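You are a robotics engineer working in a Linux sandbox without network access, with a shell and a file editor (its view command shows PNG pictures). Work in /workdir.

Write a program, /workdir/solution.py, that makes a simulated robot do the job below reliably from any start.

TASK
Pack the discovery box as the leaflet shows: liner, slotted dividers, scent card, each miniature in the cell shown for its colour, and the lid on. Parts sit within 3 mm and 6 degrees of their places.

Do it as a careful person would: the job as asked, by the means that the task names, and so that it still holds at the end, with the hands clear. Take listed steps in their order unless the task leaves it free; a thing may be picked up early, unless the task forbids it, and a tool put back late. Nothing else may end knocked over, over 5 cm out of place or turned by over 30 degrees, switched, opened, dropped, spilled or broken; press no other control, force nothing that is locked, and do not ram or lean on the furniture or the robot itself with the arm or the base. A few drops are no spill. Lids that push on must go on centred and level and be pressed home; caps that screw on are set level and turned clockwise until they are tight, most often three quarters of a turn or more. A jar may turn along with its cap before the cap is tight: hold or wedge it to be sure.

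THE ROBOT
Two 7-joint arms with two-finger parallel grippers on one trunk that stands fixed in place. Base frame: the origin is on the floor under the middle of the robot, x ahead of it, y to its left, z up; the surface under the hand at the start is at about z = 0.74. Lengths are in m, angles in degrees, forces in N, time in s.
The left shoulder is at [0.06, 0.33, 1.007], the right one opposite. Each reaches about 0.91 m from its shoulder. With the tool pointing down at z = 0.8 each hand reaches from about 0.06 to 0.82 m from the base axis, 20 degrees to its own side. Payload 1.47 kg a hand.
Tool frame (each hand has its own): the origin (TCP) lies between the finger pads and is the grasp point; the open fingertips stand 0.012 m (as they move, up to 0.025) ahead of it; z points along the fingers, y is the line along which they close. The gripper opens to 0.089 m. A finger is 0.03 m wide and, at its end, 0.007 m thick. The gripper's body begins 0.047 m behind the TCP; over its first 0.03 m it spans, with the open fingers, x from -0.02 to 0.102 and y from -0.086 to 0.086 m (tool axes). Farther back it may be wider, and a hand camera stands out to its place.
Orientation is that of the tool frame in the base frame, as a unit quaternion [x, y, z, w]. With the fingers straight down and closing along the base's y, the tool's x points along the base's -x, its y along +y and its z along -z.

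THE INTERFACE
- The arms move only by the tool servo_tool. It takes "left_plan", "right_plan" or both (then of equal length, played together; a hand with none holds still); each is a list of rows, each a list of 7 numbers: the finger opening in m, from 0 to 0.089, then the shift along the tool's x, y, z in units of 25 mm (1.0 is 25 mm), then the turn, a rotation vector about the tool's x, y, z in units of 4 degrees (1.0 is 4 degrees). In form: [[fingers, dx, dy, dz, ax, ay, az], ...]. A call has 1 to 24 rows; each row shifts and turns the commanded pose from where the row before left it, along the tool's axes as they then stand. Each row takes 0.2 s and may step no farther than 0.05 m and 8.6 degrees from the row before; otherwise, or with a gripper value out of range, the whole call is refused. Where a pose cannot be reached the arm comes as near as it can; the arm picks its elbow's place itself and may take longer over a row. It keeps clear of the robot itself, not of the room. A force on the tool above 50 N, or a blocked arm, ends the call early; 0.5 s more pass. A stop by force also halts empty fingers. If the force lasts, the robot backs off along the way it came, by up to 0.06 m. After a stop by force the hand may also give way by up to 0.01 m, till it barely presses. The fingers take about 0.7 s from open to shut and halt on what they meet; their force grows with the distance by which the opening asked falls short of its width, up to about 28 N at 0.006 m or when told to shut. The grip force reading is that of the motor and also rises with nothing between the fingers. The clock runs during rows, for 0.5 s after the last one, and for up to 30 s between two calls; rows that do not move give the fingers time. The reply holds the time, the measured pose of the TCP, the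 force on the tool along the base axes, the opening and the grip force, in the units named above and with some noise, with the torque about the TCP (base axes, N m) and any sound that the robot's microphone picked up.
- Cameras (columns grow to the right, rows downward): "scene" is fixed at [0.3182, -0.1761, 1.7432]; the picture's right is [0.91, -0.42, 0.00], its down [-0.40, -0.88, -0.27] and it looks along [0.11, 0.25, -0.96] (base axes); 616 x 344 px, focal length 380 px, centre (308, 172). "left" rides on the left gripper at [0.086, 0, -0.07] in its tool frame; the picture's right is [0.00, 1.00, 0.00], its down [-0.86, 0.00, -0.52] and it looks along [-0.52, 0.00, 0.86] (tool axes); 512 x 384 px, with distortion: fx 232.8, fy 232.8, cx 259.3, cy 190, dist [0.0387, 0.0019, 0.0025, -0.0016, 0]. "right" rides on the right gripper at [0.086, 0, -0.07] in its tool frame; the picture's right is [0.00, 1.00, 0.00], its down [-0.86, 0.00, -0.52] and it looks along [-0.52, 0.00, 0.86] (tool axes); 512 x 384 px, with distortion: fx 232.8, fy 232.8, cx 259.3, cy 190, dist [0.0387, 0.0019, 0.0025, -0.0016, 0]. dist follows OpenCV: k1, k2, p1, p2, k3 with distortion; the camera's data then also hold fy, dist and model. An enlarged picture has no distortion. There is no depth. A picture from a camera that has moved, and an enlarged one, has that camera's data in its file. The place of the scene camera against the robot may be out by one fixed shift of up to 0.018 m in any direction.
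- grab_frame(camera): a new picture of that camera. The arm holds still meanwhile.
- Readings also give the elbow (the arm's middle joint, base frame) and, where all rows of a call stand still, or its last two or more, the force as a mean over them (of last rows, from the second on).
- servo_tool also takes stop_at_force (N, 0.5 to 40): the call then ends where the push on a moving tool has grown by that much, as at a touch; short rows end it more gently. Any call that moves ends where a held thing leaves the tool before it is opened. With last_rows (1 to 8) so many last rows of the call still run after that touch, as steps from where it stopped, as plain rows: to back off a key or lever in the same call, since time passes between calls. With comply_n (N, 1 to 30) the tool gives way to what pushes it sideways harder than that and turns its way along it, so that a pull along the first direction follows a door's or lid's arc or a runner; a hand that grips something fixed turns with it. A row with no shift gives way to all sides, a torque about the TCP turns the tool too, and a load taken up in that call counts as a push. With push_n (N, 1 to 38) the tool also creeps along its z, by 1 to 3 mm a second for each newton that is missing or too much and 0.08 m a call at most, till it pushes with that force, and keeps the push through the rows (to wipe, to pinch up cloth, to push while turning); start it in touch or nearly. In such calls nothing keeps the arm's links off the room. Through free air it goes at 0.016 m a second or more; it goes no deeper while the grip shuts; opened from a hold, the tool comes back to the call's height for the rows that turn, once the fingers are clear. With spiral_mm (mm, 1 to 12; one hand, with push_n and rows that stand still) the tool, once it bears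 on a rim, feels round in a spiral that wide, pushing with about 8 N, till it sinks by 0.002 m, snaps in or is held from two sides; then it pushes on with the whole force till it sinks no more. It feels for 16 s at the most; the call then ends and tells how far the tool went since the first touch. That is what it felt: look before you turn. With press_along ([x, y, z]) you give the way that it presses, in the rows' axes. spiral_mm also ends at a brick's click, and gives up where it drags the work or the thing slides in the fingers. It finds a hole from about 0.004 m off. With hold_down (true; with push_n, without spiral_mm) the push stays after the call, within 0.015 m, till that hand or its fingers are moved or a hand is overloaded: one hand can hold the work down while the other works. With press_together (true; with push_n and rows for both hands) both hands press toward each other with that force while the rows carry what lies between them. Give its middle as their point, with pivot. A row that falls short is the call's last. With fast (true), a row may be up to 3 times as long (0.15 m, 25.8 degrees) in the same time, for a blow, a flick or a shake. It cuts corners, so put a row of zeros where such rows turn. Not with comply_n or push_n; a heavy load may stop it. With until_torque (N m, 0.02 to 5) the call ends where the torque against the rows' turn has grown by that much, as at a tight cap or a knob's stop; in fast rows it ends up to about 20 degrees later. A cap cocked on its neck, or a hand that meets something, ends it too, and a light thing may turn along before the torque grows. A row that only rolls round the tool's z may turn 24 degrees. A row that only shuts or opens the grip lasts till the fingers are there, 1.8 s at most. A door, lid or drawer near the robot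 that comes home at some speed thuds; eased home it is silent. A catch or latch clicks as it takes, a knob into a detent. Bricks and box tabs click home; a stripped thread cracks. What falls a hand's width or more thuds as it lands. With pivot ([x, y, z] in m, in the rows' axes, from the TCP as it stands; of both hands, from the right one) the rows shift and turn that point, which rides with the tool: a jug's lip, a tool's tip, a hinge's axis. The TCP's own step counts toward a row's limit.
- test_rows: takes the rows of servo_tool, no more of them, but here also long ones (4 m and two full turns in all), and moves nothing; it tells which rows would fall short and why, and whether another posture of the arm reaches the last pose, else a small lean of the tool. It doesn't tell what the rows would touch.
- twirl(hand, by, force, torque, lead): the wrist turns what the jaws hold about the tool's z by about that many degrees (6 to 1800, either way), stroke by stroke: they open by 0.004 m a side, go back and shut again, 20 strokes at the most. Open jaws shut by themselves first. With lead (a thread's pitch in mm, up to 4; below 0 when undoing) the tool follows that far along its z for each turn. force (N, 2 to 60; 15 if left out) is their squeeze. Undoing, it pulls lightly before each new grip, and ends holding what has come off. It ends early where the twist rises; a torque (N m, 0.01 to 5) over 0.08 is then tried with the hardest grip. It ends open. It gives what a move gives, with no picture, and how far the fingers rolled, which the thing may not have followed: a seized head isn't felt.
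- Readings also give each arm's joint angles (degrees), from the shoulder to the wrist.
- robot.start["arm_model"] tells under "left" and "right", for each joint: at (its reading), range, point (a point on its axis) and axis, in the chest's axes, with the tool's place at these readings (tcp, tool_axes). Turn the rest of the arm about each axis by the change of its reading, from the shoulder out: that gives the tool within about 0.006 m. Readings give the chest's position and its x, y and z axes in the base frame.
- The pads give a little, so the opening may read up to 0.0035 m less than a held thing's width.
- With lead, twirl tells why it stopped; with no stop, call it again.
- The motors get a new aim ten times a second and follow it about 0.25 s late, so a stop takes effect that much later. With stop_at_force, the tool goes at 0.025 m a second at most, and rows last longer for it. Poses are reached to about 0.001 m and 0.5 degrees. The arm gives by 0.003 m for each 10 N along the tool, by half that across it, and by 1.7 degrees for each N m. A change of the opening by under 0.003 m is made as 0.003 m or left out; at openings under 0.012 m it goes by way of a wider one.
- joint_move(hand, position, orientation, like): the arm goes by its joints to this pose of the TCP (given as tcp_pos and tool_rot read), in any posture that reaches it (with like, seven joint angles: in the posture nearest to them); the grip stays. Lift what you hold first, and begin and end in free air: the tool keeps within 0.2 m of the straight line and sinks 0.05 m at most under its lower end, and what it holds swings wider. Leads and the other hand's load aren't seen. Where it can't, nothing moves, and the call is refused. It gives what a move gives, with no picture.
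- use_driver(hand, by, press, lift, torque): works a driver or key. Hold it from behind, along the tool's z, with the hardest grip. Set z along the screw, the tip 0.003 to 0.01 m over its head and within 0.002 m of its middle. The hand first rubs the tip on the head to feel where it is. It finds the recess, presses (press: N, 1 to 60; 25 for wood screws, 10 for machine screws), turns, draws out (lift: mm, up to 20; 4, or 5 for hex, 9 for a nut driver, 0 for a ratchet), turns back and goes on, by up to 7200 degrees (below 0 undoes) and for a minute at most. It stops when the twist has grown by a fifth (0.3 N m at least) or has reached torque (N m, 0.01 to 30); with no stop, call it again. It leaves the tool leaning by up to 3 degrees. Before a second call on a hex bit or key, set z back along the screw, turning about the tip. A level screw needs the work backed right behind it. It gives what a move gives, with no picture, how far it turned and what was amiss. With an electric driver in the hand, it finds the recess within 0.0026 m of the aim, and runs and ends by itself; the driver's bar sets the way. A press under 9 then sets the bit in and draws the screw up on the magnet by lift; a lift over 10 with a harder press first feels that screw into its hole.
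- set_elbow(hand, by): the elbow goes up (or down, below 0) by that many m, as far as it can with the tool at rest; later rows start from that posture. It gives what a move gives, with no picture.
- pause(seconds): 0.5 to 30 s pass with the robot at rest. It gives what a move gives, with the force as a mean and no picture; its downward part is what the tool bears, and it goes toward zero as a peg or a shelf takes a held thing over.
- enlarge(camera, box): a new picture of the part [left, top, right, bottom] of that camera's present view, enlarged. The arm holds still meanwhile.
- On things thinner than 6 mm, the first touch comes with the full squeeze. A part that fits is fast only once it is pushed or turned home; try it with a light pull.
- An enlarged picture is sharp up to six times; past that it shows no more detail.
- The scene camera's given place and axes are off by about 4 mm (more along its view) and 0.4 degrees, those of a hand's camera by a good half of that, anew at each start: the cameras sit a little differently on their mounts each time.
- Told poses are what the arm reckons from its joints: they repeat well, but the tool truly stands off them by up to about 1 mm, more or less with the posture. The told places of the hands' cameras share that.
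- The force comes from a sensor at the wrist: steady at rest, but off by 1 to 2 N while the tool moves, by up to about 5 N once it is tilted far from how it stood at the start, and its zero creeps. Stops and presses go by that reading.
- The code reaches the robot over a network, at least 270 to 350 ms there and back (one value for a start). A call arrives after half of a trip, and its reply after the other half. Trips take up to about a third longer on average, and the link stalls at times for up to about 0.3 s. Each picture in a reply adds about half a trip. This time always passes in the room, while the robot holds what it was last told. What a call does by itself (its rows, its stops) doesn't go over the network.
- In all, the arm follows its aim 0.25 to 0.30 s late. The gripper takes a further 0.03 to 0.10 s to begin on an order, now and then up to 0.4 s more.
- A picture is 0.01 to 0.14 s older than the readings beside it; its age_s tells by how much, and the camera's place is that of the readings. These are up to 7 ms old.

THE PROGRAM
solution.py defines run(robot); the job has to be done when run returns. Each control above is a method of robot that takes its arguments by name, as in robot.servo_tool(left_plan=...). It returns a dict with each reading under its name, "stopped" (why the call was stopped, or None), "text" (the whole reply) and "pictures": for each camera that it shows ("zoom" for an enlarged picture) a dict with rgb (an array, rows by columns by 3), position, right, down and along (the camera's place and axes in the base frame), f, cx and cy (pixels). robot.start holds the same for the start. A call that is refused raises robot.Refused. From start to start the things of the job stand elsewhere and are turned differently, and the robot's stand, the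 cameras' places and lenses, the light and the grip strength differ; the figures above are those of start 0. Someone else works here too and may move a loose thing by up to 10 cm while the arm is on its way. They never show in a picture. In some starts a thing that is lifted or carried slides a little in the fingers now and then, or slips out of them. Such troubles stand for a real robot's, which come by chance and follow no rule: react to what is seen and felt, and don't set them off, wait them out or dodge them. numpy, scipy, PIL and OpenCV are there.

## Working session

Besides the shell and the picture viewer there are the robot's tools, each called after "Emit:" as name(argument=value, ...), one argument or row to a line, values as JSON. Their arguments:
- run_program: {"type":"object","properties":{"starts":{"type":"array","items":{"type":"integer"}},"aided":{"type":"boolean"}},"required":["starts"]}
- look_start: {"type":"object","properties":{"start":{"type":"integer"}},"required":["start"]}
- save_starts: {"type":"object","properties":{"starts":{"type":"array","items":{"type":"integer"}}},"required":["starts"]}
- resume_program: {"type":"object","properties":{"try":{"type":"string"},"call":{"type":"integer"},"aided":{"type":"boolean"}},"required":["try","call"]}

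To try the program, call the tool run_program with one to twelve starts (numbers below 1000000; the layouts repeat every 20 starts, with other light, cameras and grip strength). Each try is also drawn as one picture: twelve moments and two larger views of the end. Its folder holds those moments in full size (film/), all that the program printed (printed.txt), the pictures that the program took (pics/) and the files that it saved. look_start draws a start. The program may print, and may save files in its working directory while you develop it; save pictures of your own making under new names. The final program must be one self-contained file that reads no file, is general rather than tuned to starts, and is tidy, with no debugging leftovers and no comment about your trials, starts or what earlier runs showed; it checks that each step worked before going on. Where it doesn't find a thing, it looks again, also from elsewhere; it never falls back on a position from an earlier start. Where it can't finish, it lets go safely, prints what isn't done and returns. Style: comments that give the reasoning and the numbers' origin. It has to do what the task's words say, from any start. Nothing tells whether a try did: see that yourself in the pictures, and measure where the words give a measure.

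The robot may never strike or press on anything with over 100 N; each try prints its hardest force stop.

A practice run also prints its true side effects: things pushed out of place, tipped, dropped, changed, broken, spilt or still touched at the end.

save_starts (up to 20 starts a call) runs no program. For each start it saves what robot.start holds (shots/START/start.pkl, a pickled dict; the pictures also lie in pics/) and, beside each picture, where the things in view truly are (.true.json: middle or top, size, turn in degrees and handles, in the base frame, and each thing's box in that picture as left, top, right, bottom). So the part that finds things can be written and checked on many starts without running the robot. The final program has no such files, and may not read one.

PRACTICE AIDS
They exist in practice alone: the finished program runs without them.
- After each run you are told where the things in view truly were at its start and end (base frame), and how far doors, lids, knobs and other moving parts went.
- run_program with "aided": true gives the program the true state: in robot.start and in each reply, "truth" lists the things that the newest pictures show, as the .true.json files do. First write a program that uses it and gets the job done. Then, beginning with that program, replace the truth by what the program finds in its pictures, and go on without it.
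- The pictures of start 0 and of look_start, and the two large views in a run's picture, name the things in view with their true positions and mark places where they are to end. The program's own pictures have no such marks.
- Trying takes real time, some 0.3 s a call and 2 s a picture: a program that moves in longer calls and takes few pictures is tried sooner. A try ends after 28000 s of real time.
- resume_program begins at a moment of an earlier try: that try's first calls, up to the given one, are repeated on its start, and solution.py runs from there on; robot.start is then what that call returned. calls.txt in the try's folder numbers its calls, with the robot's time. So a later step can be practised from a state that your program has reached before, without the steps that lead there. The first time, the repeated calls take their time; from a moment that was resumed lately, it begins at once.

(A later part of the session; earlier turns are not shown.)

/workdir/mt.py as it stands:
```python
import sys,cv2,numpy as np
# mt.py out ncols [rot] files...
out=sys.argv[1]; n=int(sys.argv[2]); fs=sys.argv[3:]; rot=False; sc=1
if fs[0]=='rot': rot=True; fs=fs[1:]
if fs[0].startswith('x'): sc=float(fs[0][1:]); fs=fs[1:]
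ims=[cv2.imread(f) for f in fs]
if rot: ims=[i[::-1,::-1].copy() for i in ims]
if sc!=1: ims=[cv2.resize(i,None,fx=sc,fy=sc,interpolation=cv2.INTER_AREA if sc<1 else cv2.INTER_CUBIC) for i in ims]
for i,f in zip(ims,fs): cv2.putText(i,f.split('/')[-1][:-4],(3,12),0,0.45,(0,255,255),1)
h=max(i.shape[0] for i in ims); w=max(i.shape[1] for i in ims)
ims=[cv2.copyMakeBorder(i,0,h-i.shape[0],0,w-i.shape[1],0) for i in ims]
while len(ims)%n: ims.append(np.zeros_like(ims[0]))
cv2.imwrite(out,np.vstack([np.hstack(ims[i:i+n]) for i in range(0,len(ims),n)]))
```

Emit:
run_program(
  starts=[700,701,702,703,704,705,706,707,708,709,710,715],
)

```text
start 700: the program ran to its end; ended at 1075 s after 423 calls; force stops 0; side effects: none; picture: runs/031_start700/film.png
truly, at the start (base frame, m): discovery box middle [0.648, 0.092, 0.757], turned -172.0 degrees; grooved liner middle [0.612, 0.28, 0.76], turned -10.0 degrees; black divider middle [0.363, 0.309, 0.77], turned -104.0 degrees; yellow divider middle [0.421, 0.294, 0.77], turned -104.0 degrees; black divider middle [0.392, 0.302, 0.77], turned -104.0 degrees; yellow divider middle [0.45, 0.287, 0.77], turned -104.0 degrees; scent card middle [0.479, 0.28, 0.773], turned -104.0 degrees; red miniature middle [0.516, 0.017, 0.77], turned 99.0 degrees; orange miniature middle [0.541, -0.157, 0.768], turned -18.0 degrees; yellow miniature middle [0.485, -0.199, 0.768], turned -111.0 degrees; green miniature middle [0.592, -0.338, 0.768], turned 66.0 degrees; teal miniature middle [0.721, -0.145, 0.768], turned 131.0 degrees; blue miniature middle [0.534, -0.074, 0.768], turned -143.0 degrees; purple miniature middle [0.48, -0.317, 0.768], turned -172.0 degrees; pink miniature middle [0.531, 0.112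, 0.77], turned 87.0 degrees; white miniature middle [0.431, -0.247, 0.768], turned 133.0 degrees
truly, at the end (base frame, m): discovery box middle [0.649, 0.092, 0.757], turned -171.0 degrees; grooved liner middle [0.65, 0.092, 0.766], turned 9.0 degrees; black divider middle [0.648, 0.106, 0.764], turned -171.0 degrees; yellow divider middle [0.667, 0.092, 0.763], turned 99.0 degrees; black divider middle [0.653, 0.074, 0.764], turned -171.0 degrees; yellow divider middle [0.635, 0.087, 0.764], turned 99.0 degrees; scent card middle [0.643, 0.145, 0.775], turned -171.0 degrees; red miniature middle [0.614, 0.117, 0.775], turned 9.0 degrees; orange miniature middle [0.646, 0.122, 0.774], turned -81.0 degrees; yellow miniature middle [0.679, 0.128, 0.773], turned -171.0 degrees; green miniature middle [0.619, 0.086, 0.775], turned 98.0 degrees; teal miniature middle [0.652, 0.09, 0.774], turned 99.0 degrees; blue miniature middle [0.683, 0.095, 0.773], turned -82.0 degrees; purple miniature middle [0.624, 0.053, 0.775], turned -172.0 degrees; pink miniature middle [0.656, 0.057, 0.774], turned 100.0 degrees; white miniature middle [0.689, 0.062, 0.773], turned 100.0 degrees
Trouble: the fingers missed the red miniature.
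The box is packed and closed.

start 701: the program ran to its end; ended at 1094 s after 432 calls; force stops 0; side effects: none; picture: runs/031_start701/film.png
truly, at the start (base frame, m): discovery box middle [0.516, 0.072, 0.757], turned 101.0 degrees; grooved liner middle [0.543, 0.333, 0.76], turned 63.0 degrees; black divider middle [0.257, 0.246, 0.77], turned -65.0 degrees; yellow divider middle [0.312, 0.271, 0.77], turned -65.0 degrees; black divider middle [0.284, 0.258, 0.77], turned -65.0 degrees; yellow divider middle [0.339, 0.283, 0.77], turned -65.0 degrees; scent card middle [0.366, 0.296, 0.773], turned -65.0 degrees; red miniature middle [0.562, -0.103, 0.768], turned 88.0 degrees; orange miniature middle [0.504, -0.285, 0.768], turned 114.0 degrees; yellow miniature middle [0.385, 0.057, 0.77], turned 172.0 degrees; green miniature middle [0.673, -0.271, 0.768], turned -170.0 degrees; teal miniature middle [0.451, 0.184, 0.768], turned -36.0 degrees; blue miniature middle [0.275, -0.308, 0.768], turned 76.0 degrees; purple miniature middle [0.563, -0.04, 0.769], turned -28.0 degrees; pink miniature middle [0.47, -0.217, 0.768], turned -32.0 degrees; white miniature middle [0.347, -0.288, 0.768], turned -36.0 degrees
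truly, at the end (base frame, m): discovery box middle [0.518, 0.072, 0.757], turned 102.0 degrees; grooved liner middle [0.518, 0.072, 0.766], turned 102.0 degrees; black divider middle [0.505, 0.069, 0.764], turned -78.0 degrees; yellow miniature middle [0.482, 0.098, 0.774], turned -166.0 degrees; teal miniature middle [0.521, 0.072, 0.774], turned 13.0 degrees; ribboned lid middle [0.519, 0.073, 0.801], turned 102.0 degrees; marine feed bottle middle [0.475, 0.505, 0.795], turned -90.0 degrees; tube connector middle [0.344, 0.497, 0.746], turned 0.0 degrees; tube connector middle [0.27, 0.493, 0.746], turned 0.0 degrees; divider rack middle [0.315, 0.272, 0.751], turned -65.0 degrees; tube connector middle [0.307, 0.515, 0.746], turned 0.0 degrees; violet feed bottle middle [0.475, 0.585, 0.795], turned -90.0 degrees; blue shorts middle [0.473, -0.672, 0.762], its own corners (two of the hem, then the upper outer ends) [[0.469, -0.691, 0.741], [0.509, -0.584, 0.741], [0.394, -0.683, 0.778], [0.562, -0.619, 0.741]], the middle of its top edge [0.508, -0.618, 0.741], 28% lying open
Trouble: the green miniature slipped out of the fingers.
The box is packed and closed.

start 702: the program ran to its end; ended at 1294 s after 471 calls; force stops 0; side effects: none; picture: runs/031_start702/film.png
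truly, at the start (base frame, m): discovery box middle [0.672, 0.069, 0.757], turned -47.0 degrees; grooved liner middle [0.681, 0.294, 0.76], turned 178.0 degrees; black divider middle [0.387, 0.3, 0.77], turned -94.0 degrees; yellow divider middle [0.447, 0.297, 0.77], turned -94.0 degrees; black divider middle [0.417, 0.298, 0.77], turned -94.0 degrees; yellow divider middle [0.477, 0.295, 0.77], turned -94.0 degrees; scent card middle [0.507, 0.293, 0.773], turned -94.0 degrees; red miniature middle [0.881, -0.165, 0.768], turned -71.0 degrees; orange miniature middle [0.403, -0.234, 0.768], turned -30.0 degrees; yellow miniature middle [0.462, -0.003, 0.768], turned -49.0 degrees; green miniature middle [0.678, -0.338, 0.768], turned 115.0 degrees; teal miniature middle [0.456, -0.142, 0.768], turned -1.0 degrees; blue miniature middle [0.576, -0.359, 0.768], turned 50.0 degrees; purple miniature middle [0.648, -0.136, 0.768], turned -104.0 degrees; pink miniature middle [0.403, -0.122, 0.768], turned -165.0 degrees; white miniature middle [0.562, -0.265, 0.768], turned -18.0 degrees
truly, at the end (base frame, m): discovery box middle [0.672, 0.069, 0.757], turned -47.0 degrees; grooved liner middle [0.673, 0.069, 0.766], turned 133.0 degrees; black divider middle [0.663, 0.06, 0.764], turned -47.0 degrees; yellow divider middle [0.663, 0.083, 0.764], turned 43.0 degrees; black divider middle [0.687, 0.082, 0.764], turned -47.0 degrees; yellow divider middle [0.686, 0.059, 0.764], turned 43.0 degrees; scent card middle [0.634, 0.034, 0.775], turned -48.0 degrees; red miniature middle [0.673, 0.025, 0.774], turned 42.0 degrees; orange miniature middle [0.651, 0.048, 0.774], turned 42.0 degrees; yellow miniature middle [0.628, 0.073, 0.774], turned 44.0 degrees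; green miniature middle [0.698, 0.048, 0.774], turned 134.0 degrees; teal miniature middle [0.674, 0.071, 0.774], turned 43.0 degrees; blue miniature middle [0.653, 0.096, 0.774], turned 133.0 degrees; purple miniature middle [0.722, 0.068, 0.774], turned -137.0 degrees; pink miniature middle [0.7, 0.094, 0.774], turned 132.0 degrees; white miniature middle [0.677, 0.118, 0.774], turned -48.0 degrees
Trouble: the fingers missed the yellow miniature.
The white miniature is not as it was; looking for it.
The box is packed and closed.

start 703: the program ran to its end; ended at 1130 s after 470 calls; force stops 0; side effects: none; picture: runs/031_start703/film.png
truly, at the start (base frame, m): discovery box middle [0.572, -0.037, 0.757], turned 138.0 degrees; grooved liner middle [0.668, 0.187, 0.76], turned -140.0 degrees; black divider middle [0.402, 0.175, 0.77], turned -109.0 degrees; yellow divider middle [0.459, 0.156, 0.77], turned -109.0 degrees; black divider middle [0.43, 0.165, 0.77], turned -109.0 degrees; yellow divider middle [0.487, 0.146, 0.77], turned -109.0 degrees; scent card middle [0.516, 0.136, 0.773], turned -109.0 degrees; red miniature middle [0.422, -0.176, 0.768], turned -175.0 degrees; orange miniature middle [0.731, -0.235, 0.768], turned -120.0 degrees; yellow miniature middle [0.628, -0.172, 0.768], turned 116.0 degrees; green miniature middle [0.725, -0.141, 0.768], turned -12.0 degrees; teal miniature middle [0.496, -0.179, 0.768], turned 16.0 degrees; blue miniature middle [0.717, -0.043, 0.768], turned 46.0 degrees; purple miniature middle [0.451, 0.003, 0.768], turned -41.0 degrees; pink miniature middle [0.624, -0.391, 0.768], turned 115.0 degrees; white miniature middle [0.498, -0.424, 0.768], turned 65.0 degrees
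truly, at the end (base frame, m): discovery box middle [0.572, -0.037, 0.757], turned 138.0 degrees; grooved liner middle [0.573, -0.038, 0.766], turned -42.0 degrees; black divider middle [0.581, -0.028, 0.764], turned -43.0 degrees; yellow divider middle [0.582, -0.051, 0.764], turned 48.0 degrees; black divider middle [0.559, -0.052, 0.764], turned -43.0 degrees; yellow divider middle [0.558, -0.029, 0.764], turned 48.0 degrees; scent card middle [0.608, 0.001, 0.775], turned -42.0 degrees; red miniature middle [0.569, 0.007, 0.774], turned -133.0 degrees; orange miniature middle [0.592, -0.015, 0.774], turned -43.0 degrees; yellow miniature middle [0.616, -0.038, 0.774], turned 137.0 degrees; green miniature middle [0.546, -0.018, 0.774], turned -42.0 degrees; teal miniature middle [0.57, -0.04, 0.774], turned 47.0 degrees; blue miniature middle [0.595, -0.062, 0.774], turned 48.0 degrees; purple miniature middle [0.524, -0.042, 0.774], turned -42.0 degrees; pink miniature middle [0.548, -0.065, 0.774], turned 138.0 degrees; white miniature middle [0.573, -0.087, 0.774], turned 138.0 degrees
The box is packed and closed.

start 704: the program ran to its end; ended at 1162 s after 451 calls; force stops 0; side effects: none; picture: runs/031_start704/film.png
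truly, at the start (base frame, m): discovery box middle [0.539, 0.045, 0.757], turned 169.0 degrees; grooved liner middle [0.651, 0.252, 0.76], turned 175.0 degrees; black divider middle [0.397, 0.238, 0.77], turned -77.0 degrees; yellow divider middle [0.455, 0.252, 0.77], turned -77.0 degrees; black divider middle [0.426, 0.245, 0.77], turned -77.0 degrees; yellow divider middle [0.484, 0.259, 0.77], turned -77.0 degrees; scent card middle [0.514, 0.265, 0.773], turned -77.0 degrees; red miniature middle [0.663, -0.308, 0.768], turned -174.0 degrees; orange miniature middle [0.441, -0.105, 0.769], turned -42.0 degrees; yellow miniature middle [0.37, -0.087, 0.768], turned -114.0 degrees; green miniature middle [0.474, -0.213, 0.768], turned -113.0 degrees; teal miniature middle [0.585, -0.365, 0.768], turned -100.0 degrees; blue miniature middle [0.827, -0.319, 0.768], turned 74.0 degrees; purple miniature middle [0.364, 0.042, 0.768], turned -35.0 degrees; pink miniature middle [0.623, -0.169, 0.768], turned 41.0 degrees; white miniature middle [0.533, -0.19, 0.768], turned -148.0 degrees
truly, at the end (base frame, m): discovery box middle [0.54, 0.046, 0.757], turned 169.0 degrees; grooved liner middle [0.54, 0.047, 0.766], turned -11.0 degrees; black divider middle [0.543, 0.06, 0.764], turned -11.0 degrees; yellow divider middle [0.556, 0.04, 0.764], turned -102.0 degrees; yellow divider middle [0.524, 0.047, 0.764], turned -101.0 degrees; scent card middle [0.551, 0.099, 0.775], turned -12.0 degrees; orange miniature middle [0.547, 0.077, 0.774], turned -11.0 degrees; yellow miniature middle [0.579, 0.07, 0.774], turned -11.0 degrees; ribboned lid middle [0.541, 0.047, 0.801], turned -11.0 degrees; tube connector middle [0.37, 0.443, 0.746], turned 0.0 degrees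; tube connector middle [0.407, 0.465, 0.746], turned 0.0 degrees; divider rack middle [0.455, 0.252, 0.751], turned -77.0 degrees; marine feed bottle middle [0.575, 0.455, 0.795], turned -90.0 degrees; violet feed bottle middle [0.575, 0.535, 0.795], turned -90.0 degrees
Trouble: the liner slipped out of the fingers.
The box is packed and closed.

start 705: the program ran to its end; ended at 1040 s after 411 calls; force stops 0; side effects: none; picture: runs/031_start705/film.png
truly, at the start (base frame, m): discovery box middle [0.58, 0.019, 0.757], turned 0.0 degrees; grooved liner middle [0.629, 0.227, 0.761], turned 48.0 degrees; black divider middle [0.364, 0.312, 0.77], turned -99.0 degrees; yellow divider middle [0.424, 0.302, 0.77], turned -99.0 degrees; black divider middle [0.394, 0.307, 0.77], turned -99.0 degrees; yellow divider middle [0.453, 0.298, 0.77], turned -99.0 degrees; scent card middle [0.483, 0.293, 0.773], turned -99.0 degrees; red miniature middle [0.643, -0.112, 0.768], turned 61.0 degrees; orange miniature middle [0.575, -0.302, 0.768], turned 151.0 degrees; yellow miniature middle [0.374, 0.0, 0.768], turned 83.0 degrees; green miniature middle [0.708, 0.087, 0.768], turned -135.0 degrees; teal miniature middle [0.509, -0.202, 0.768], turned 170.0 degrees; blue miniature middle [0.567, -0.359, 0.768], turned 44.0 degrees; purple miniature middle [0.503, 0.146, 0.77], turned -46.0 degrees; pink miniature middle [0.388, -0.062, 0.768], turned 5.0 degrees; white miniature middle [0.484, -0.03, 0.77], turned 8.0 degrees
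truly, at the end (base frame, m): discovery box middle [0.581, 0.019, 0.757], turned 0.0 degrees; grooved liner middle [0.581, 0.018, 0.766], turned 0.0 degrees; black divider middle [0.581, 0.032, 0.764], turned 180.0 degrees; yellow divider middle [0.598, 0.015, 0.764], turned 90.0 degrees; black divider middle [0.581, -0.001, 0.764], turned 180.0 degrees; yellow divider middle [0.565, 0.015, 0.764], turned 90.0 degrees; scent card middle [0.581, 0.071, 0.775], turned 179.0 degrees; red miniature middle [0.549, 0.048, 0.774], turned 90.0 degrees; orange miniature middle [0.582, 0.048, 0.774], turned -92.0 degrees; yellow miniature middle [0.615, 0.048, 0.774], turned 0.0 degrees; green miniature middle [0.548, 0.015, 0.774], turned -92.0 degrees; purple miniature middle [0.548, -0.018, 0.774], turned 1.0 degrees; pink miniature middle [0.581, -0.018, 0.774], turned -1.0 degrees; white miniature middle [0.615, -0.018, 0.774], turned -1.0 degrees; ribboned lid middle [0.582, 0.019, 0.801], turned 0.0 degrees; tube connector middle [0.37, 0.493, 0.746], turned 0.0 degrees
The box is packed and closed.

start 706: the program ran to its end; ended at 1095 s after 430 calls; force stops 0; side effects: none; picture: runs/031_start706/film.png
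truly, at the start (base frame, m): discovery box middle [0.594, 0.088, 0.757], turned 90.0 degrees; grooved liner middle [0.636, 0.358, 0.76], turned -3.0 degrees; black divider middle [0.394, 0.328, 0.77], turned -81.0 degrees; yellow divider middle [0.454, 0.338, 0.77], turned -81.0 degrees; black divider middle [0.424, 0.333, 0.77], turned -81.0 degrees; yellow divider middle [0.483, 0.342, 0.77], turned -81.0 degrees; scent card middle [0.513, 0.347, 0.773], turned -81.0 degrees; red miniature middle [0.677, -0.201, 0.768], turned -3.0 degrees; orange miniature middle [0.769, -0.263, 0.768], turned -139.0 degrees; yellow miniature middle [0.654, -0.07, 0.768], turned 9.0 degrees; green miniature middle [0.601, -0.106, 0.768], turned -23.0 degrees; teal miniature middle [0.885, -0.141, 0.768], turned -30.0 degrees; blue miniature middle [0.406, 0.095, 0.768], turned -27.0 degrees; purple miniature middle [0.585, -0.263, 0.768], turned 150.0 degrees; pink miniature middle [0.414, 0.188, 0.768], turned 159.0 degrees; white miniature middle [0.42, 0.01, 0.768], turned -176.0 degrees
truly, at the end (base frame, m): discovery box middle [0.595, 0.087, 0.757], turned 91.0 degrees; grooved liner middle [0.596, 0.086, 0.766], turned 91.0 degrees; yellow divider middle [0.599, 0.103, 0.764], turned 1.0 degrees; yellow divider middle [0.6, 0.07, 0.764], turned 1.0 degrees; purple miniature middle [0.633, 0.054, 0.774], turned 180.0 degrees; pink miniature middle [0.633, 0.088, 0.774], turned -180.0 degrees; white miniature middle [0.632, 0.12, 0.774], turned -180.0 degrees; ribboned lid middle [0.597, 0.086, 0.801], turned -89.0 degrees; divider rack middle [0.452, 0.337, 0.751], turned -81.0 degrees; tube connector middle [0.42, 0.543, 0.746], turned 0.0 degrees; tube connector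 middle [0.457, 0.565, 0.746], turned 0.0 degrees; tube connector middle [0.494, 0.547, 0.746], turned 0.0 degrees; tube connector middle [0.531, 0.559, 0.746], turned 0.0 degrees; marine feed bottle middle [0.625, 0.555, 0.795], turned -90.0 degrees
The box is packed and closed.

start 707: the program ran to its end; ended at 1069 s after 429 calls; force stops 0; side effects: none; picture: runs/031_start707/film.png
truly, at the start (base frame, m): discovery box middle [0.411, 0.072, 0.756], turned -112.0 degrees; grooved liner middle [0.579, 0.312, 0.76], turned -75.0 degrees; black divider middle [0.329, 0.281, 0.77], turned -91.0 degrees; yellow divider middle [0.389, 0.279, 0.77], turned -91.0 degrees; black divider middle [0.359, 0.28, 0.77], turned -91.0 degrees; yellow divider middle [0.419, 0.279, 0.77], turned -91.0 degrees; scent card middle [0.449, 0.278, 0.773], turned -91.0 degrees; red miniature middle [0.525, 0.088, 0.77], turned -179.0 degrees; orange miniature middle [0.598, 0.152, 0.77], turned 122.0 degrees; yellow miniature middle [0.688, 0.167, 0.768], turned -38.0 degrees; green miniature middle [0.747, -0.194, 0.768], turned 79.0 degrees; teal miniature middle [0.426, -0.275, 0.768], turned -50.0 degrees; blue miniature middle [0.392, -0.21, 0.768], turned -149.0 degrees; purple miniature middle [0.541, 0.166, 0.77], turned -24.0 degrees; pink miniature middle [0.628, -0.014, 0.769], turned 21.0 degrees; white miniature middle [0.696, 0.09, 0.768], turned 6.0 degrees
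truly, at the end (base frame, m): discovery box middle [0.411, 0.073, 0.756], turned -112.0 degrees; grooved liner middle [0.411, 0.073, 0.765], turned -112.0 degrees; black divider middle [0.424, 0.068, 0.763], turned -112.0 degrees; yellow divider middle [0.402, 0.059, 0.763], turned -22.0 degrees; black divider middle [0.393, 0.081, 0.763], turned -112.0 degrees; yellow divider middle [0.414, 0.09, 0.763], turned -22.0 degrees; scent card middle [0.459, 0.055, 0.775], turned -112.0 degrees; red miniature middle [0.451, 0.093, 0.774], turned 159.0 degrees; orange miniature middle [0.439, 0.062, 0.774], turned 159.0 degrees; yellow miniature middle [0.427, 0.032, 0.773], turned -113.0 degrees; green miniature middle [0.421, 0.105, 0.773], turned 70.0 degrees; teal miniature middle [0.408, 0.075, 0.773], turned -23.0 degrees; purple miniature middle [0.39, 0.117, 0.773], turned -22.0 degrees; pink miniature middle [0.378, 0.087, 0.773], turned 67.0 degrees; white miniature middle [0.365, 0.055, 0.772], turned -22.0 degrees; ribboned lid middle [0.41, 0.074, 0.8], turned 68.0 degrees
The pink miniature is not as it was; looking for it.
The box is packed and closed.

start 708: the program ran to its end; ended at 1388 s after 523 calls; force stops 0; side effects: none; picture: runs/031_start708/film.png
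truly, at the start (base frame, m): discovery box middle [0.609, 0.033, 0.757], turned 144.0 degrees; grooved liner middle [0.59, 0.209, 0.76], turned 151.0 degrees; black divider middle [0.336, 0.203, 0.77], turned -93.0 degrees; yellow divider middle [0.396, 0.2, 0.77], turned -93.0 degrees; black divider middle [0.366, 0.202, 0.77], turned -93.0 degrees; yellow divider middle [0.426, 0.198, 0.77], turned -93.0 degrees; scent card middle [0.456, 0.197, 0.773], turned -93.0 degrees; red miniature middle [0.599, -0.225, 0.768], turned 83.0 degrees; orange miniature middle [0.613, -0.145, 0.77], turned 7.0 degrees; yellow miniature middle [0.382, -0.171, 0.768], turned 147.0 degrees; green miniature middle [0.342, -0.007, 0.768], turned 33.0 degrees; teal miniature middle [0.646, -0.333, 0.768], turned 27.0 degrees; blue miniature middle [0.522, -0.182, 0.768], turned 41.0 degrees; purple miniature middle [0.488, 0.036, 0.77], turned 26.0 degrees; pink miniature middle [0.467, -0.075, 0.77], turned 120.0 degrees; white miniature middle [0.568, -0.345, 0.768], turned -71.0 degrees
truly, at the end (base frame, m): discovery box middle [0.609, 0.034, 0.757], turned 143.0 degrees; grooved liner middle [0.609, 0.033, 0.766], turned -37.0 degrees; black divider middle [0.617, 0.043, 0.764], turned -37.0 degrees; yellow divider middle [0.62, 0.02, 0.764], turned 53.0 degrees; black divider middle [0.598, 0.017, 0.764], turned -37.0 degrees; yellow divider middle [0.594, 0.04, 0.764], turned 53.0 degrees; scent card middle [0.642, 0.075, 0.775], turned -37.0 degrees; red miniature middle [0.602, 0.076, 0.774], turned 143.0 degrees; orange miniature middle [0.627, 0.055, 0.774], turned 53.0 degrees; yellow miniature middle [0.654, 0.037, 0.774], turned -127.0 degrees; green miniature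 middle [0.581, 0.051, 0.774], turned -37.0 degrees; teal miniature middle [0.607, 0.03, 0.774], turned 54.0 degrees; blue miniature middle [0.634, 0.011, 0.774], turned 52.0 degrees; purple miniature middle [0.561, 0.023, 0.774], turned 51.0 degrees; pink miniature middle [0.587, 0.003, 0.774], turned 144.0 degrees; white miniature middle [0.614, -0.016, 0.774], turned -39.0 degrees
The blue miniature is not as it was; looking for it.
Trouble: the pink miniature slipped out of the fingers.
The pink miniature is not as it was; looking for it.
Trouble: the lid slipped out of the fingers.
The box is packed and closed.

start 709: the program ran to its end; ended at 1119 s after 438 calls; force stops 0; side effects: none; picture: runs/031_start709/film.png
truly, at the start (base frame, m): discovery box middle [0.663, 0.004, 0.757], turned -27.0 degrees; grooved liner middle [0.654, 0.281, 0.76], turned 134.0 degrees; black divider middle [0.389, 0.233, 0.77], turned -89.0 degrees; yellow divider middle [0.449, 0.234, 0.77], turned -89.0 degrees; black divider middle [0.419, 0.233, 0.77], turned -89.0 degrees; yellow divider middle [0.479, 0.234, 0.77], turned -89.0 degrees; scent card middle [0.509, 0.235, 0.773], turned -89.0 degrees; red miniature middle [0.569, 0.138, 0.77], turned 3.0 degrees; orange miniature middle [0.582, -0.354, 0.768], turned 149.0 degrees; yellow miniature middle [0.686, -0.132, 0.768], turned -7.0 degrees; green miniature middle [0.729, 0.141, 0.768], turned -165.0 degrees; teal miniature middle [0.459, -0.039, 0.768], turned 139.0 degrees; blue miniature middle [0.475, -0.259, 0.768], turned -23.0 degrees; purple miniature middle [0.428, 0.103, 0.768], turned 82.0 degrees; pink miniature middle [0.707, -0.279, 0.768], turned 63.0 degrees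; white miniature middle [0.545, -0.057, 0.769], turned -175.0 degrees
truly, at the end (base frame, m): discovery box middle [0.663, 0.004, 0.757], turned -26.0 degrees; grooved liner middle [0.662, 0.005, 0.766], turned -26.0 degrees; black divider middle [0.669, 0.017, 0.764], turned -25.0 degrees; yellow divider middle [0.676, -0.005, 0.764], turned -116.0 degrees; black divider middle [0.654, -0.013, 0.764], turned -25.0 degrees; yellow divider middle [0.646, 0.009, 0.764], turned -116.0 degrees; scent card middle [0.685, 0.053, 0.775], turned -25.0 degrees; red miniature middle [0.645, 0.046, 0.774], turned -116.0 degrees; orange miniature middle [0.675, 0.033, 0.774], turned -115.0 degrees; yellow miniature middle [0.706, 0.018, 0.774], turned 64.0 degrees; green miniature middle [0.632, 0.016, 0.774], turned -117.0 degrees; teal miniature middle [0.661, 0.002, 0.774], turned 154.0 degrees; blue miniature middle [0.691, -0.011, 0.774], turned 64.0 degrees; purple miniature middle [0.618, -0.013, 0.774], turned 65.0 degrees; pink miniature middle [0.647, -0.028, 0.774], turned 154.0 degrees; white miniature middle [0.677, -0.042, 0.774], turned -115.0 degrees
Trouble: the fingers missed the orange miniature.
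The white miniature is not as it was; looking for it.
The box is packed and closed.

start 710: the program ran to its end; ended at 992 s after 363 calls; force stops 0; side effects: none; picture: runs/031_start710/film.png
truly, at the start (base frame, m): discovery box middle [0.512, -0.085, 0.757], turned 175.0 degrees; grooved liner middle [0.647, 0.151, 0.76], turned -83.0 degrees; black divider middle [0.408, 0.115, 0.77], turned -76.0 degrees; yellow divider middle [0.467, 0.129, 0.77], turned -76.0 degrees; black divider middle [0.437, 0.122, 0.77], turned -76.0 degrees; yellow divider middle [0.496, 0.136, 0.77], turned -76.0 degrees; scent card middle [0.525, 0.143, 0.773], turned -76.0 degrees; red miniature middle [0.671, -0.259, 0.768], turned -121.0 degrees; orange miniature middle [0.826, -0.417, 0.768], turned -124.0 degrees; yellow miniature middle [0.659, -0.035, 0.77], turned -72.0 degrees; green miniature middle [0.417, -0.219, 0.768], turned 129.0 degrees; teal miniature middle [0.495, -0.219, 0.768], turned 114.0 degrees; blue miniature middle [0.77, -0.14, 0.768], turned -170.0 degrees; purple miniature middle [0.643, -0.489, 0.768], turned 138.0 degrees; pink miniature middle [0.709, -0.151, 0.769], turned -108.0 degrees; white miniature middle [0.774, -0.332, 0.768], turned 170.0 degrees
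truly, at the end (base frame, m): discovery box middle [0.513, -0.085, 0.757], turned 176.0 degrees; grooved liner middle [0.513, -0.085, 0.766], turned -4.0 degrees; black divider middle [0.514, -0.071, 0.764], turned -4.0 degrees; yellow divider middle [0.529, -0.089, 0.764], turned -93.0 degrees; black divider middle [0.512, -0.104, 0.764], turned -4.0 degrees; yellow divider middle [0.496, -0.087, 0.764], turned -94.0 degrees; scent card middle [0.516, -0.033, 0.775], turned -4.0 degrees; red miniature middle [0.482, -0.052, 0.774], turned -3.0 degrees; orange miniature middle [0.514, -0.054, 0.774], turned -4.0 degrees; yellow miniature middle [0.547, -0.057, 0.774], turned 0.0 degrees; green miniature middle [0.479, -0.085, 0.774], turned 86.0 degrees; teal miniature middle [0.46, -0.174, 0.768], turned 109.0 degrees; blue miniature middle [0.77, -0.14, 0.768], turned -170.0 degrees; purple miniature middle [0.643, -0.489, 0.768], turned 138.0 degrees; pink miniature middle [0.709, -0.151, 0.769], turned -108.0 degrees; white miniature middle [0.774, -0.332, 0.768], turned 170.0 degrees
Trouble: the left hand did not arrive (96 mm short).
The teal miniature is not as it was; looking for it.
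Trouble: the fingers missed the teal miniature.
Not done: the teal miniature was not found. Not packed: teal miniature, blue miniature, purple miniature, pink miniature, white miniature, lid.

start 715: the program ran to its end; ended at 598 s after 198 calls; force stops 0; side effects: none; picture: runs/031_start715/film.png
truly, at the start (base frame, m): discovery box middle [0.534, -0.142, 0.757], turned 158.0 degrees; grooved liner middle [0.692, 0.238, 0.76], turned 95.0 degrees; black divider middle [0.369, 0.231, 0.77], turned -96.0 degrees; yellow divider middle [0.429, 0.225, 0.77], turned -96.0 degrees; black divider middle [0.399, 0.228, 0.77], turned -96.0 degrees; yellow divider middle [0.459, 0.221, 0.77], turned -96.0 degrees; scent card middle [0.488, 0.218, 0.773], turned -96.0 degrees; red miniature middle [0.485, 0.035, 0.77], turned 132.0 degrees; orange miniature middle [0.567, -0.474, 0.768], turned 99.0 degrees; yellow miniature middle [0.574, -0.292, 0.768], turned 63.0 degrees; green miniature middle [0.543, -0.409, 0.768], turned 82.0 degrees; teal miniature middle [0.332, -0.06, 0.768], turned 117.0 degrees; blue miniature middle [0.356, -0.134, 0.768], turned -27.0 degrees; purple miniature middle [0.468, -0.321, 0.768], turned 76.0 degrees; pink miniature middle [0.385, 0.087, 0.768], turned 169.0 degrees; white miniature middle [0.744, -0.352, 0.768], turned 144.0 degrees
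truly, at the end (base frame, m): discovery box middle [0.535, -0.141, 0.757], turned 158.0 degrees; grooved liner middle [0.535, -0.141, 0.766], turned -21.0 degrees; black divider middle [0.54, -0.128, 0.764], turned -21.0 degrees; yellow divider middle [0.549, -0.149, 0.764], turned -111.0 degrees; black divider middle [0.528, -0.159, 0.764], turned -21.0 degrees; yellow divider middle [0.518, -0.138, 0.764], turned -111.0 degrees; scent card middle [0.606, 0.019, 0.742], turned -126.0 degrees; red miniature middle [0.485, 0.035, 0.77], turned 132.0 degrees; orange miniature middle [0.567, -0.474, 0.768], turned 99.0 degrees; yellow miniature middle [0.574, -0.292, 0.768], turned 63.0 degrees; green miniature middle [0.543, -0.409, 0.768], turned 82.0 degrees; teal miniature middle [0.332, -0.06, 0.768], turned 117.0 degrees; blue miniature middle [0.356, -0.134, 0.768], turned -27.0 degrees; purple miniature middle [0.468, -0.321, 0.768], turned 76.0 degrees; pink miniature middle [0.385, 0.087, 0.768], turned 169.0 degrees; white miniature middle [0.744, -0.352, 0.768], turned 144.0 degrees
Trouble: the scent card slipped out of the fingers.
Not done: the scent card is out of reach. Not packed: scent card, red miniature, orange miniature, yellow miniature, green miniature, teal miniature, blue miniature, purple miniature, pink miniature, white miniature, lid.
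```

```bash
cd /workdir && ls runs/031_start710 && tail -70 runs/031_start710/log.txt | cut -c1-230
```

```text
calls.txt
film
film.png
fits
log.txt
pics
printed.txt
solution.py
   feel r 836>809 short=0.0 err=[-0.4, 0.1, -0.2] dF=[-0.1, 0.2, 0.3] dQ=[-0.03, 0.01, -0.0] gap=24.4 c229
   feel r 809>829 short=0.0 err=[-0.2, 0.2, -0.5] dF=[-0.4, 0.3, -0.9] dQ=[-0.04, 0.05, 0.01] gap=14.7 c231
line_up right  c231 j=[14, 18, -1, 119, -1, 38, 16] [572.1 -214.5 828.1 yaw 178.3 tilt 4.7]
   fit042 Liner m=0.99 n=104 [511.4 -87.1 747.3 yaw -4.3 tilt 0.7] d=[-1.64, 0.52, 0.41, -0.03, -0.28, 0.54] 
   fit043 Miniature m=0.38 n=82 [516.1 -56.3 812.5 yaw 82.8 tilt 0.5] d=[-1.04, 0.44, -0.45, -0.06, -0.36, 1.94] 
   fit044 Miniature m=0.71 n=79 [516.3 -59.5 811.1 yaw 85.0 tilt 2.3] d=[-2.41, 0.93, 0.93, 0.02, -2.44, -0.32] 
   fit045 Miniature m=0.90 n=75 [516.3 -60.2 811.5 yaw 85.5 tilt 3.8] d=[-1.87, 1.01, 0.62, 0.05, -3.95, -0.76] 
   feel r 865>849 short=0.0 err=[0.0, -1.0, -1.0] dF=[0.4, -0.4, -0.1] dQ=[0.08, 0.06, -0.0] gap=14.7 c241
   feel r 849>819 short=0.0 err=[0.3, -0.6, -1.1] dF=[-0.3, 0.4, 0.0] dQ=[-0.06, -0.06, 0.01] gap=14.7 c242
   feel r 819>809 short=5.6 err=[-0.2, 0.2, 5.6] dF=[0.0, -0.1, 1.2] dQ=[-0.02, 0.03, -0.0] gap=14.7 c243
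   fit046 Liner m=0.93 n=73 [512.4 -87.3 747.4 yaw -4.0 tilt 0.6] d=[1.01, -0.11, 0.11, 0.03, 0.16, 0.31] 
pack yellow miniature  c246
locate_miniature yellow miniature  c246
   spot Miniature yellow 0.96 [654.5 -35.5 740.0 yaw -0.0 tilt 0.0]
   fit047 Miniature m=0.97 n=92 [657.6 -33.5 741.3 yaw 17.2 tilt 1.3] d=[3.55, 1.16, 0.29, 0.78, -1.0, 2.18] 
   plan right span 15.2 tool [656.8 -34.7 808.2 yaw -162.8 tilt 1.3] effort 0.2 place None 0s
pick right yellow miniature  c248 j=[28, 47, -3, 64, 2, 70, 25] [664.7 -34.3 876.7 yaw -179.8 tilt 0.4]
   feel r 835>808 short=0.0 err=[0.4, 0.3, 0.2] dF=[0.0, -0.2, 0.7] dQ=[0.03, 0.01, -0.01] gap=24.4 c250
   feel r 808>828 short=0.0 err=[0.5, 0.4, 0.8] dF=[0.0, 0.3, -0.7] dQ=[-0.07, -0.01, -0.0] gap=15.1 c252
line_up right  c252 j=[26, 46, 1, 72, 0, 60, 9] [657.3 -34.3 829.0 yaw -162.7 tilt 1.3]
   fit048 Liner m=0.94 n=99 [512.4 -87.0 747.8 yaw -4.0 tilt 0.2] d=[0.01, 0.29, 0.32, -0.21, 0.31, 0.03] 
   fit049 Miniature m=0.81 n=95 [549.5 -57.1 813.4 yaw 85.6 tilt 0.7] d=[-0.29, 1.11, -0.96, -0.05, 0.32, 0.4] 
   fit050 Miniature m=0.82 n=90 [549.7 -57.0 813.7 yaw 86.1 tilt 0.6] d=[-0.04, 1.33, -1.28, -0.04, 0.19, -0.06] 
   fit051 Miniature m=0.82 n=90 [549.7 -56.9 814.2 yaw 86.0 tilt 0.3] d=[0.47, 1.33, -1.77, -0.03, -0.36, 0.01] 
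   feel r 864>848 short=0.0 err=[-0.1, 0.1, -0.2] dF=[0.2, -0.2, 0.1] dQ=[0.01, 0.02, -0.0] gap=14.7 c262
   feel r 848>818 short=0.0 err=[0.2, -0.3, -0.5] dF=[0.0, 0.1, 0.9] dQ=[-0.02, 0.07, 0.04] gap=14.7 c263
   feel r 818>808 short=4.7 err=[0.3, -0.3, 4.7] dF=[-0.2, 0.0, 0.0] dQ=[0.03, -0.02, -0.02] gap=14.7 c264
   fit052 Liner m=0.96 n=56 [512.7 -86.9 747.8 yaw -3.3 tilt 0.0] d=[0.27, 0.07, 0.04, 0.02, 0.27, 0.69] 
pack green miniature  c267
locate_miniature green miniature  c267
   spot Miniature green 0.92 [414.5 -219.5 740.0 yaw -0.0 tilt 0.0]
   fit053 Miniature m=0.98 n=121 [416.0 -218.1 741.0 yaw 38.7 tilt 0.5] d=[2.09, -0.1, -0.04, 0.49, 0.2, -6.29] 
   plan right span 15.2 tool [416.6 -218.4 807.9 yaw -141.3 tilt 0.5] effort 0.1 place None 0s
pick right green miniature  c269 j=[11, -10, 6, 143, 1, 47, -14] [421.3 -215.5 877.0 yaw -149.7 tilt 0.3]
   feel r 835>808 short=0.0 err=[0.1, -0.2, 0.0] dF=[0.2, -0.7, 0.3] dQ=[0.1, 0.05, 0.01] gap=24.4 c271
   feel r 808>828 short=0.0 err=[-0.2, -0.2, 0.1] dF=[0.1, 0.4, -0.6] dQ=[-0.04, -0.05, 0.01] gap=14.7 c273
line_up right  c273 j=[12, -4, 5, 147, 1, 37, -23] [416.4 -218.6 828.0 yaw -141.2 tilt 0.5]
   fit054 Liner m=0.91 n=172 [512.0 -87.4 747.4 yaw -3.4 tilt 0.1] d=[-0.68, -0.5, -0.45, 0.04, -0.02, -0.1] 
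   fit055 Miniature m=0.79 n=96 [479.7 -85.1 812.8 yaw -2.9 tilt 0.6] d=[-0.24, 0.73, -0.74, -0.0, 0.39, -0.26] 
   fit056 Miniature m=0.85 n=96 [479.7 -85.3 812.7 yaw -2.4 tilt 0.7] d=[-0.31, 0.92, -0.65, 0.06, 0.44, -0.82] 
   fit057 Miniature m=0.85 n=96 [479.7 -85.3 812.6 yaw -2.3 tilt 0.8] d=[-0.43, 0.94, -0.56, 0.04, 0.63, -0.92] 
   feel r 864>848 short=0.0 err=[-0.3, -0.7, -0.8] dF=[0.4, 0.0, -0.1] dQ=[0.01, -0.05, -0.0] gap=14.7 c283
   feel r 848>818 short=0.0 err=[-0.3, -0.5, -1.3] dF=[-0.4, 0.0, -0.6] dQ=[-0.01, 0.04, 0.0] gap=14.7 c284
   feel r 818>808 short=5.9 err=[-0.2, -0.5, 5.9] dF=[-0.1, 0.2, 2.6] dQ=[-0.05, 0.05, 0.0] gap=14.7 c285
   fit058 Liner m=0.99 n=145 [512.0 -87.6 747.5 yaw -3.4 tilt 0.2] d=[0.01, -0.23, 0.13, 0.13, -0.06, -0.0] 
pack teal miniature  c288
locate_miniature teal miniature  c288
   spot Miniature teal 0.53 [510.5 -221.5 740.0 yaw -0.0 tilt 0.0]
   fit059 Miniature m=0.63 n=71 [514.0 -218.2 740.4 yaw 15.6 tilt 8.6] d=[4.24, 2.24, -0.56, -5.52, 6.61, 0.32] 
>> The teal miniature is not as it was; looking for it.
   blobs [[496.0, -217.0, 785.0]]
examine teal miniature  c298
   fallen060 Miniature m=0.79 n=121 [494.1 -218.8 738.6 yaw 24.0 tilt 0.8] d=[-1.86, -1.84, -46.39, 0.34, -0.73, 24.01] mid [ 494. -219.  767.] axis [-0.01 -0.01  1.  ] []
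   cap teal 0.97
   plan right span 15.2 tool [493.4 -219.4 805.5 yaw -156.0 tilt 0.8] effort 0.0 place None 0s
pick right teal miniature  c305 j=[15, 3, -1, 125, 0, 52, -15] [504.9 -212.2 901.7 yaw -150.5 tilt 0.2]
   feel r 835>806 short=0.0 err=[-0.6, -0.8, 0.4] dF=[-0.2, -0.5, 0.0] dQ=[0.05, 0.07, 0.0] gap=24.4 c307
>> Trouble: the fingers missed the teal miniature.
locate_miniature teal miniature  c310
   blobs [[454.0, -175.0, 773.0]]
examine teal miniature  c316
   fallen061 Miniature m=0.67 n=87 [459.6 -175.1 740.3 yaw 22.2 tilt 1.6] d=[5.76, 0.02, -32.73, -0.97, 1.32, 22.15] mid [ 460. -174.  768.] axis [0.02 0.02 1.  ] []
overview  c323
   blobs [[459.0, -173.0, 779.0]]
examine teal miniature  c337
   fallen062 Miniature m=0.62 n=107 [459.7 -173.3 740.3 yaw 16.1 tilt 0.9] d=[0.69, -0.32, -38.66, 0.89, 0.18, 16.07] mid [ 460. -174.  768.] axis [ 0.01 -0.01  1.  ] []
overview  c345
   blobs [[462.0, -173.0, 785.0]]
>> Not done: the teal miniature was not found. Not packed: teal miniature, blue miniature, purple miniature, pink miniature, white miniature, lid.
real 797s cpu 83s
```

View /workdir/runs/031_start710/film.png

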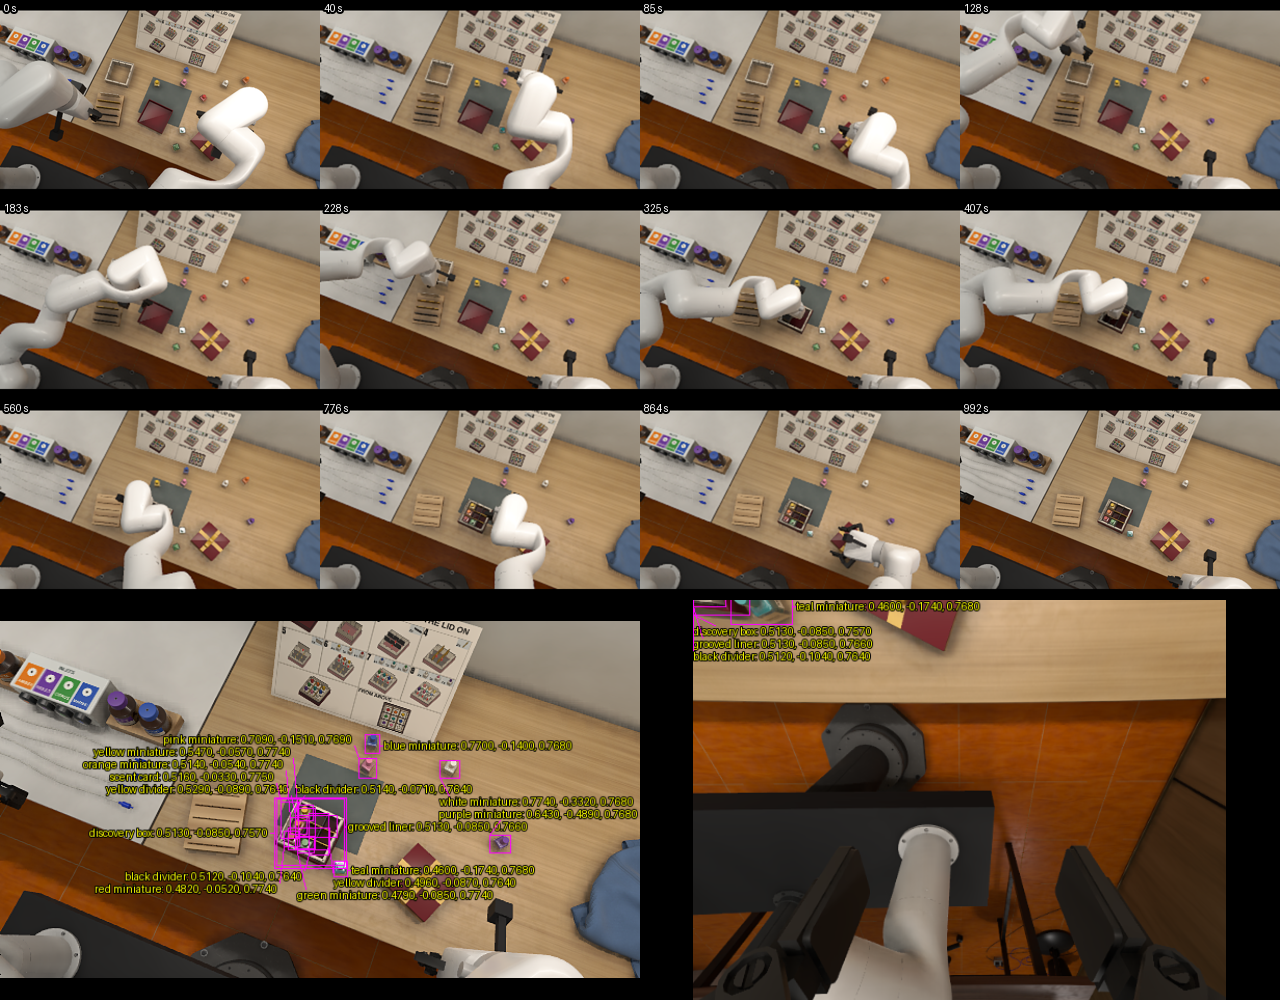

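```bash
cd /workdir && ls runs/031_start710/fits | tail -10 && python3 mt.py /tmp/a.png 1 runs/031_start710/fits/060_Fallen.jpg runs/031_start710/fits/061_Fallen.jpg runs/031_start710/fits/062_Fallen.jpg; grep -n "Trouble\|STOP\|joint_move" runs/031_start710/log.txt | cut -c1-250
```

```text
058_Liner.jpg
058_Liner.pkl
059_Miniature.jpg
059_Miniature.pkl
060_Fallen.jpg
060_Fallen.pkl
061_Fallen.jpg
061_Fallen.pkl
062_Fallen.jpg
062_Fallen.pkl
25:   joint_move [-13.8, -39.5, -0.4, 135.7, -0.5, 83.8, -14.0] [0.3302, -0.4002, 1.0598] c36
30:>> Trouble: the left hand did not arrive (96 mm short).
32:   joint_move [-14.5, -39.7, -0.2, 135.8, 0.1, 83.8, -14.9] [0.3296, 0.4005, 1.0602] c57
224:>> Trouble: the fingers missed the teal miniature.
```

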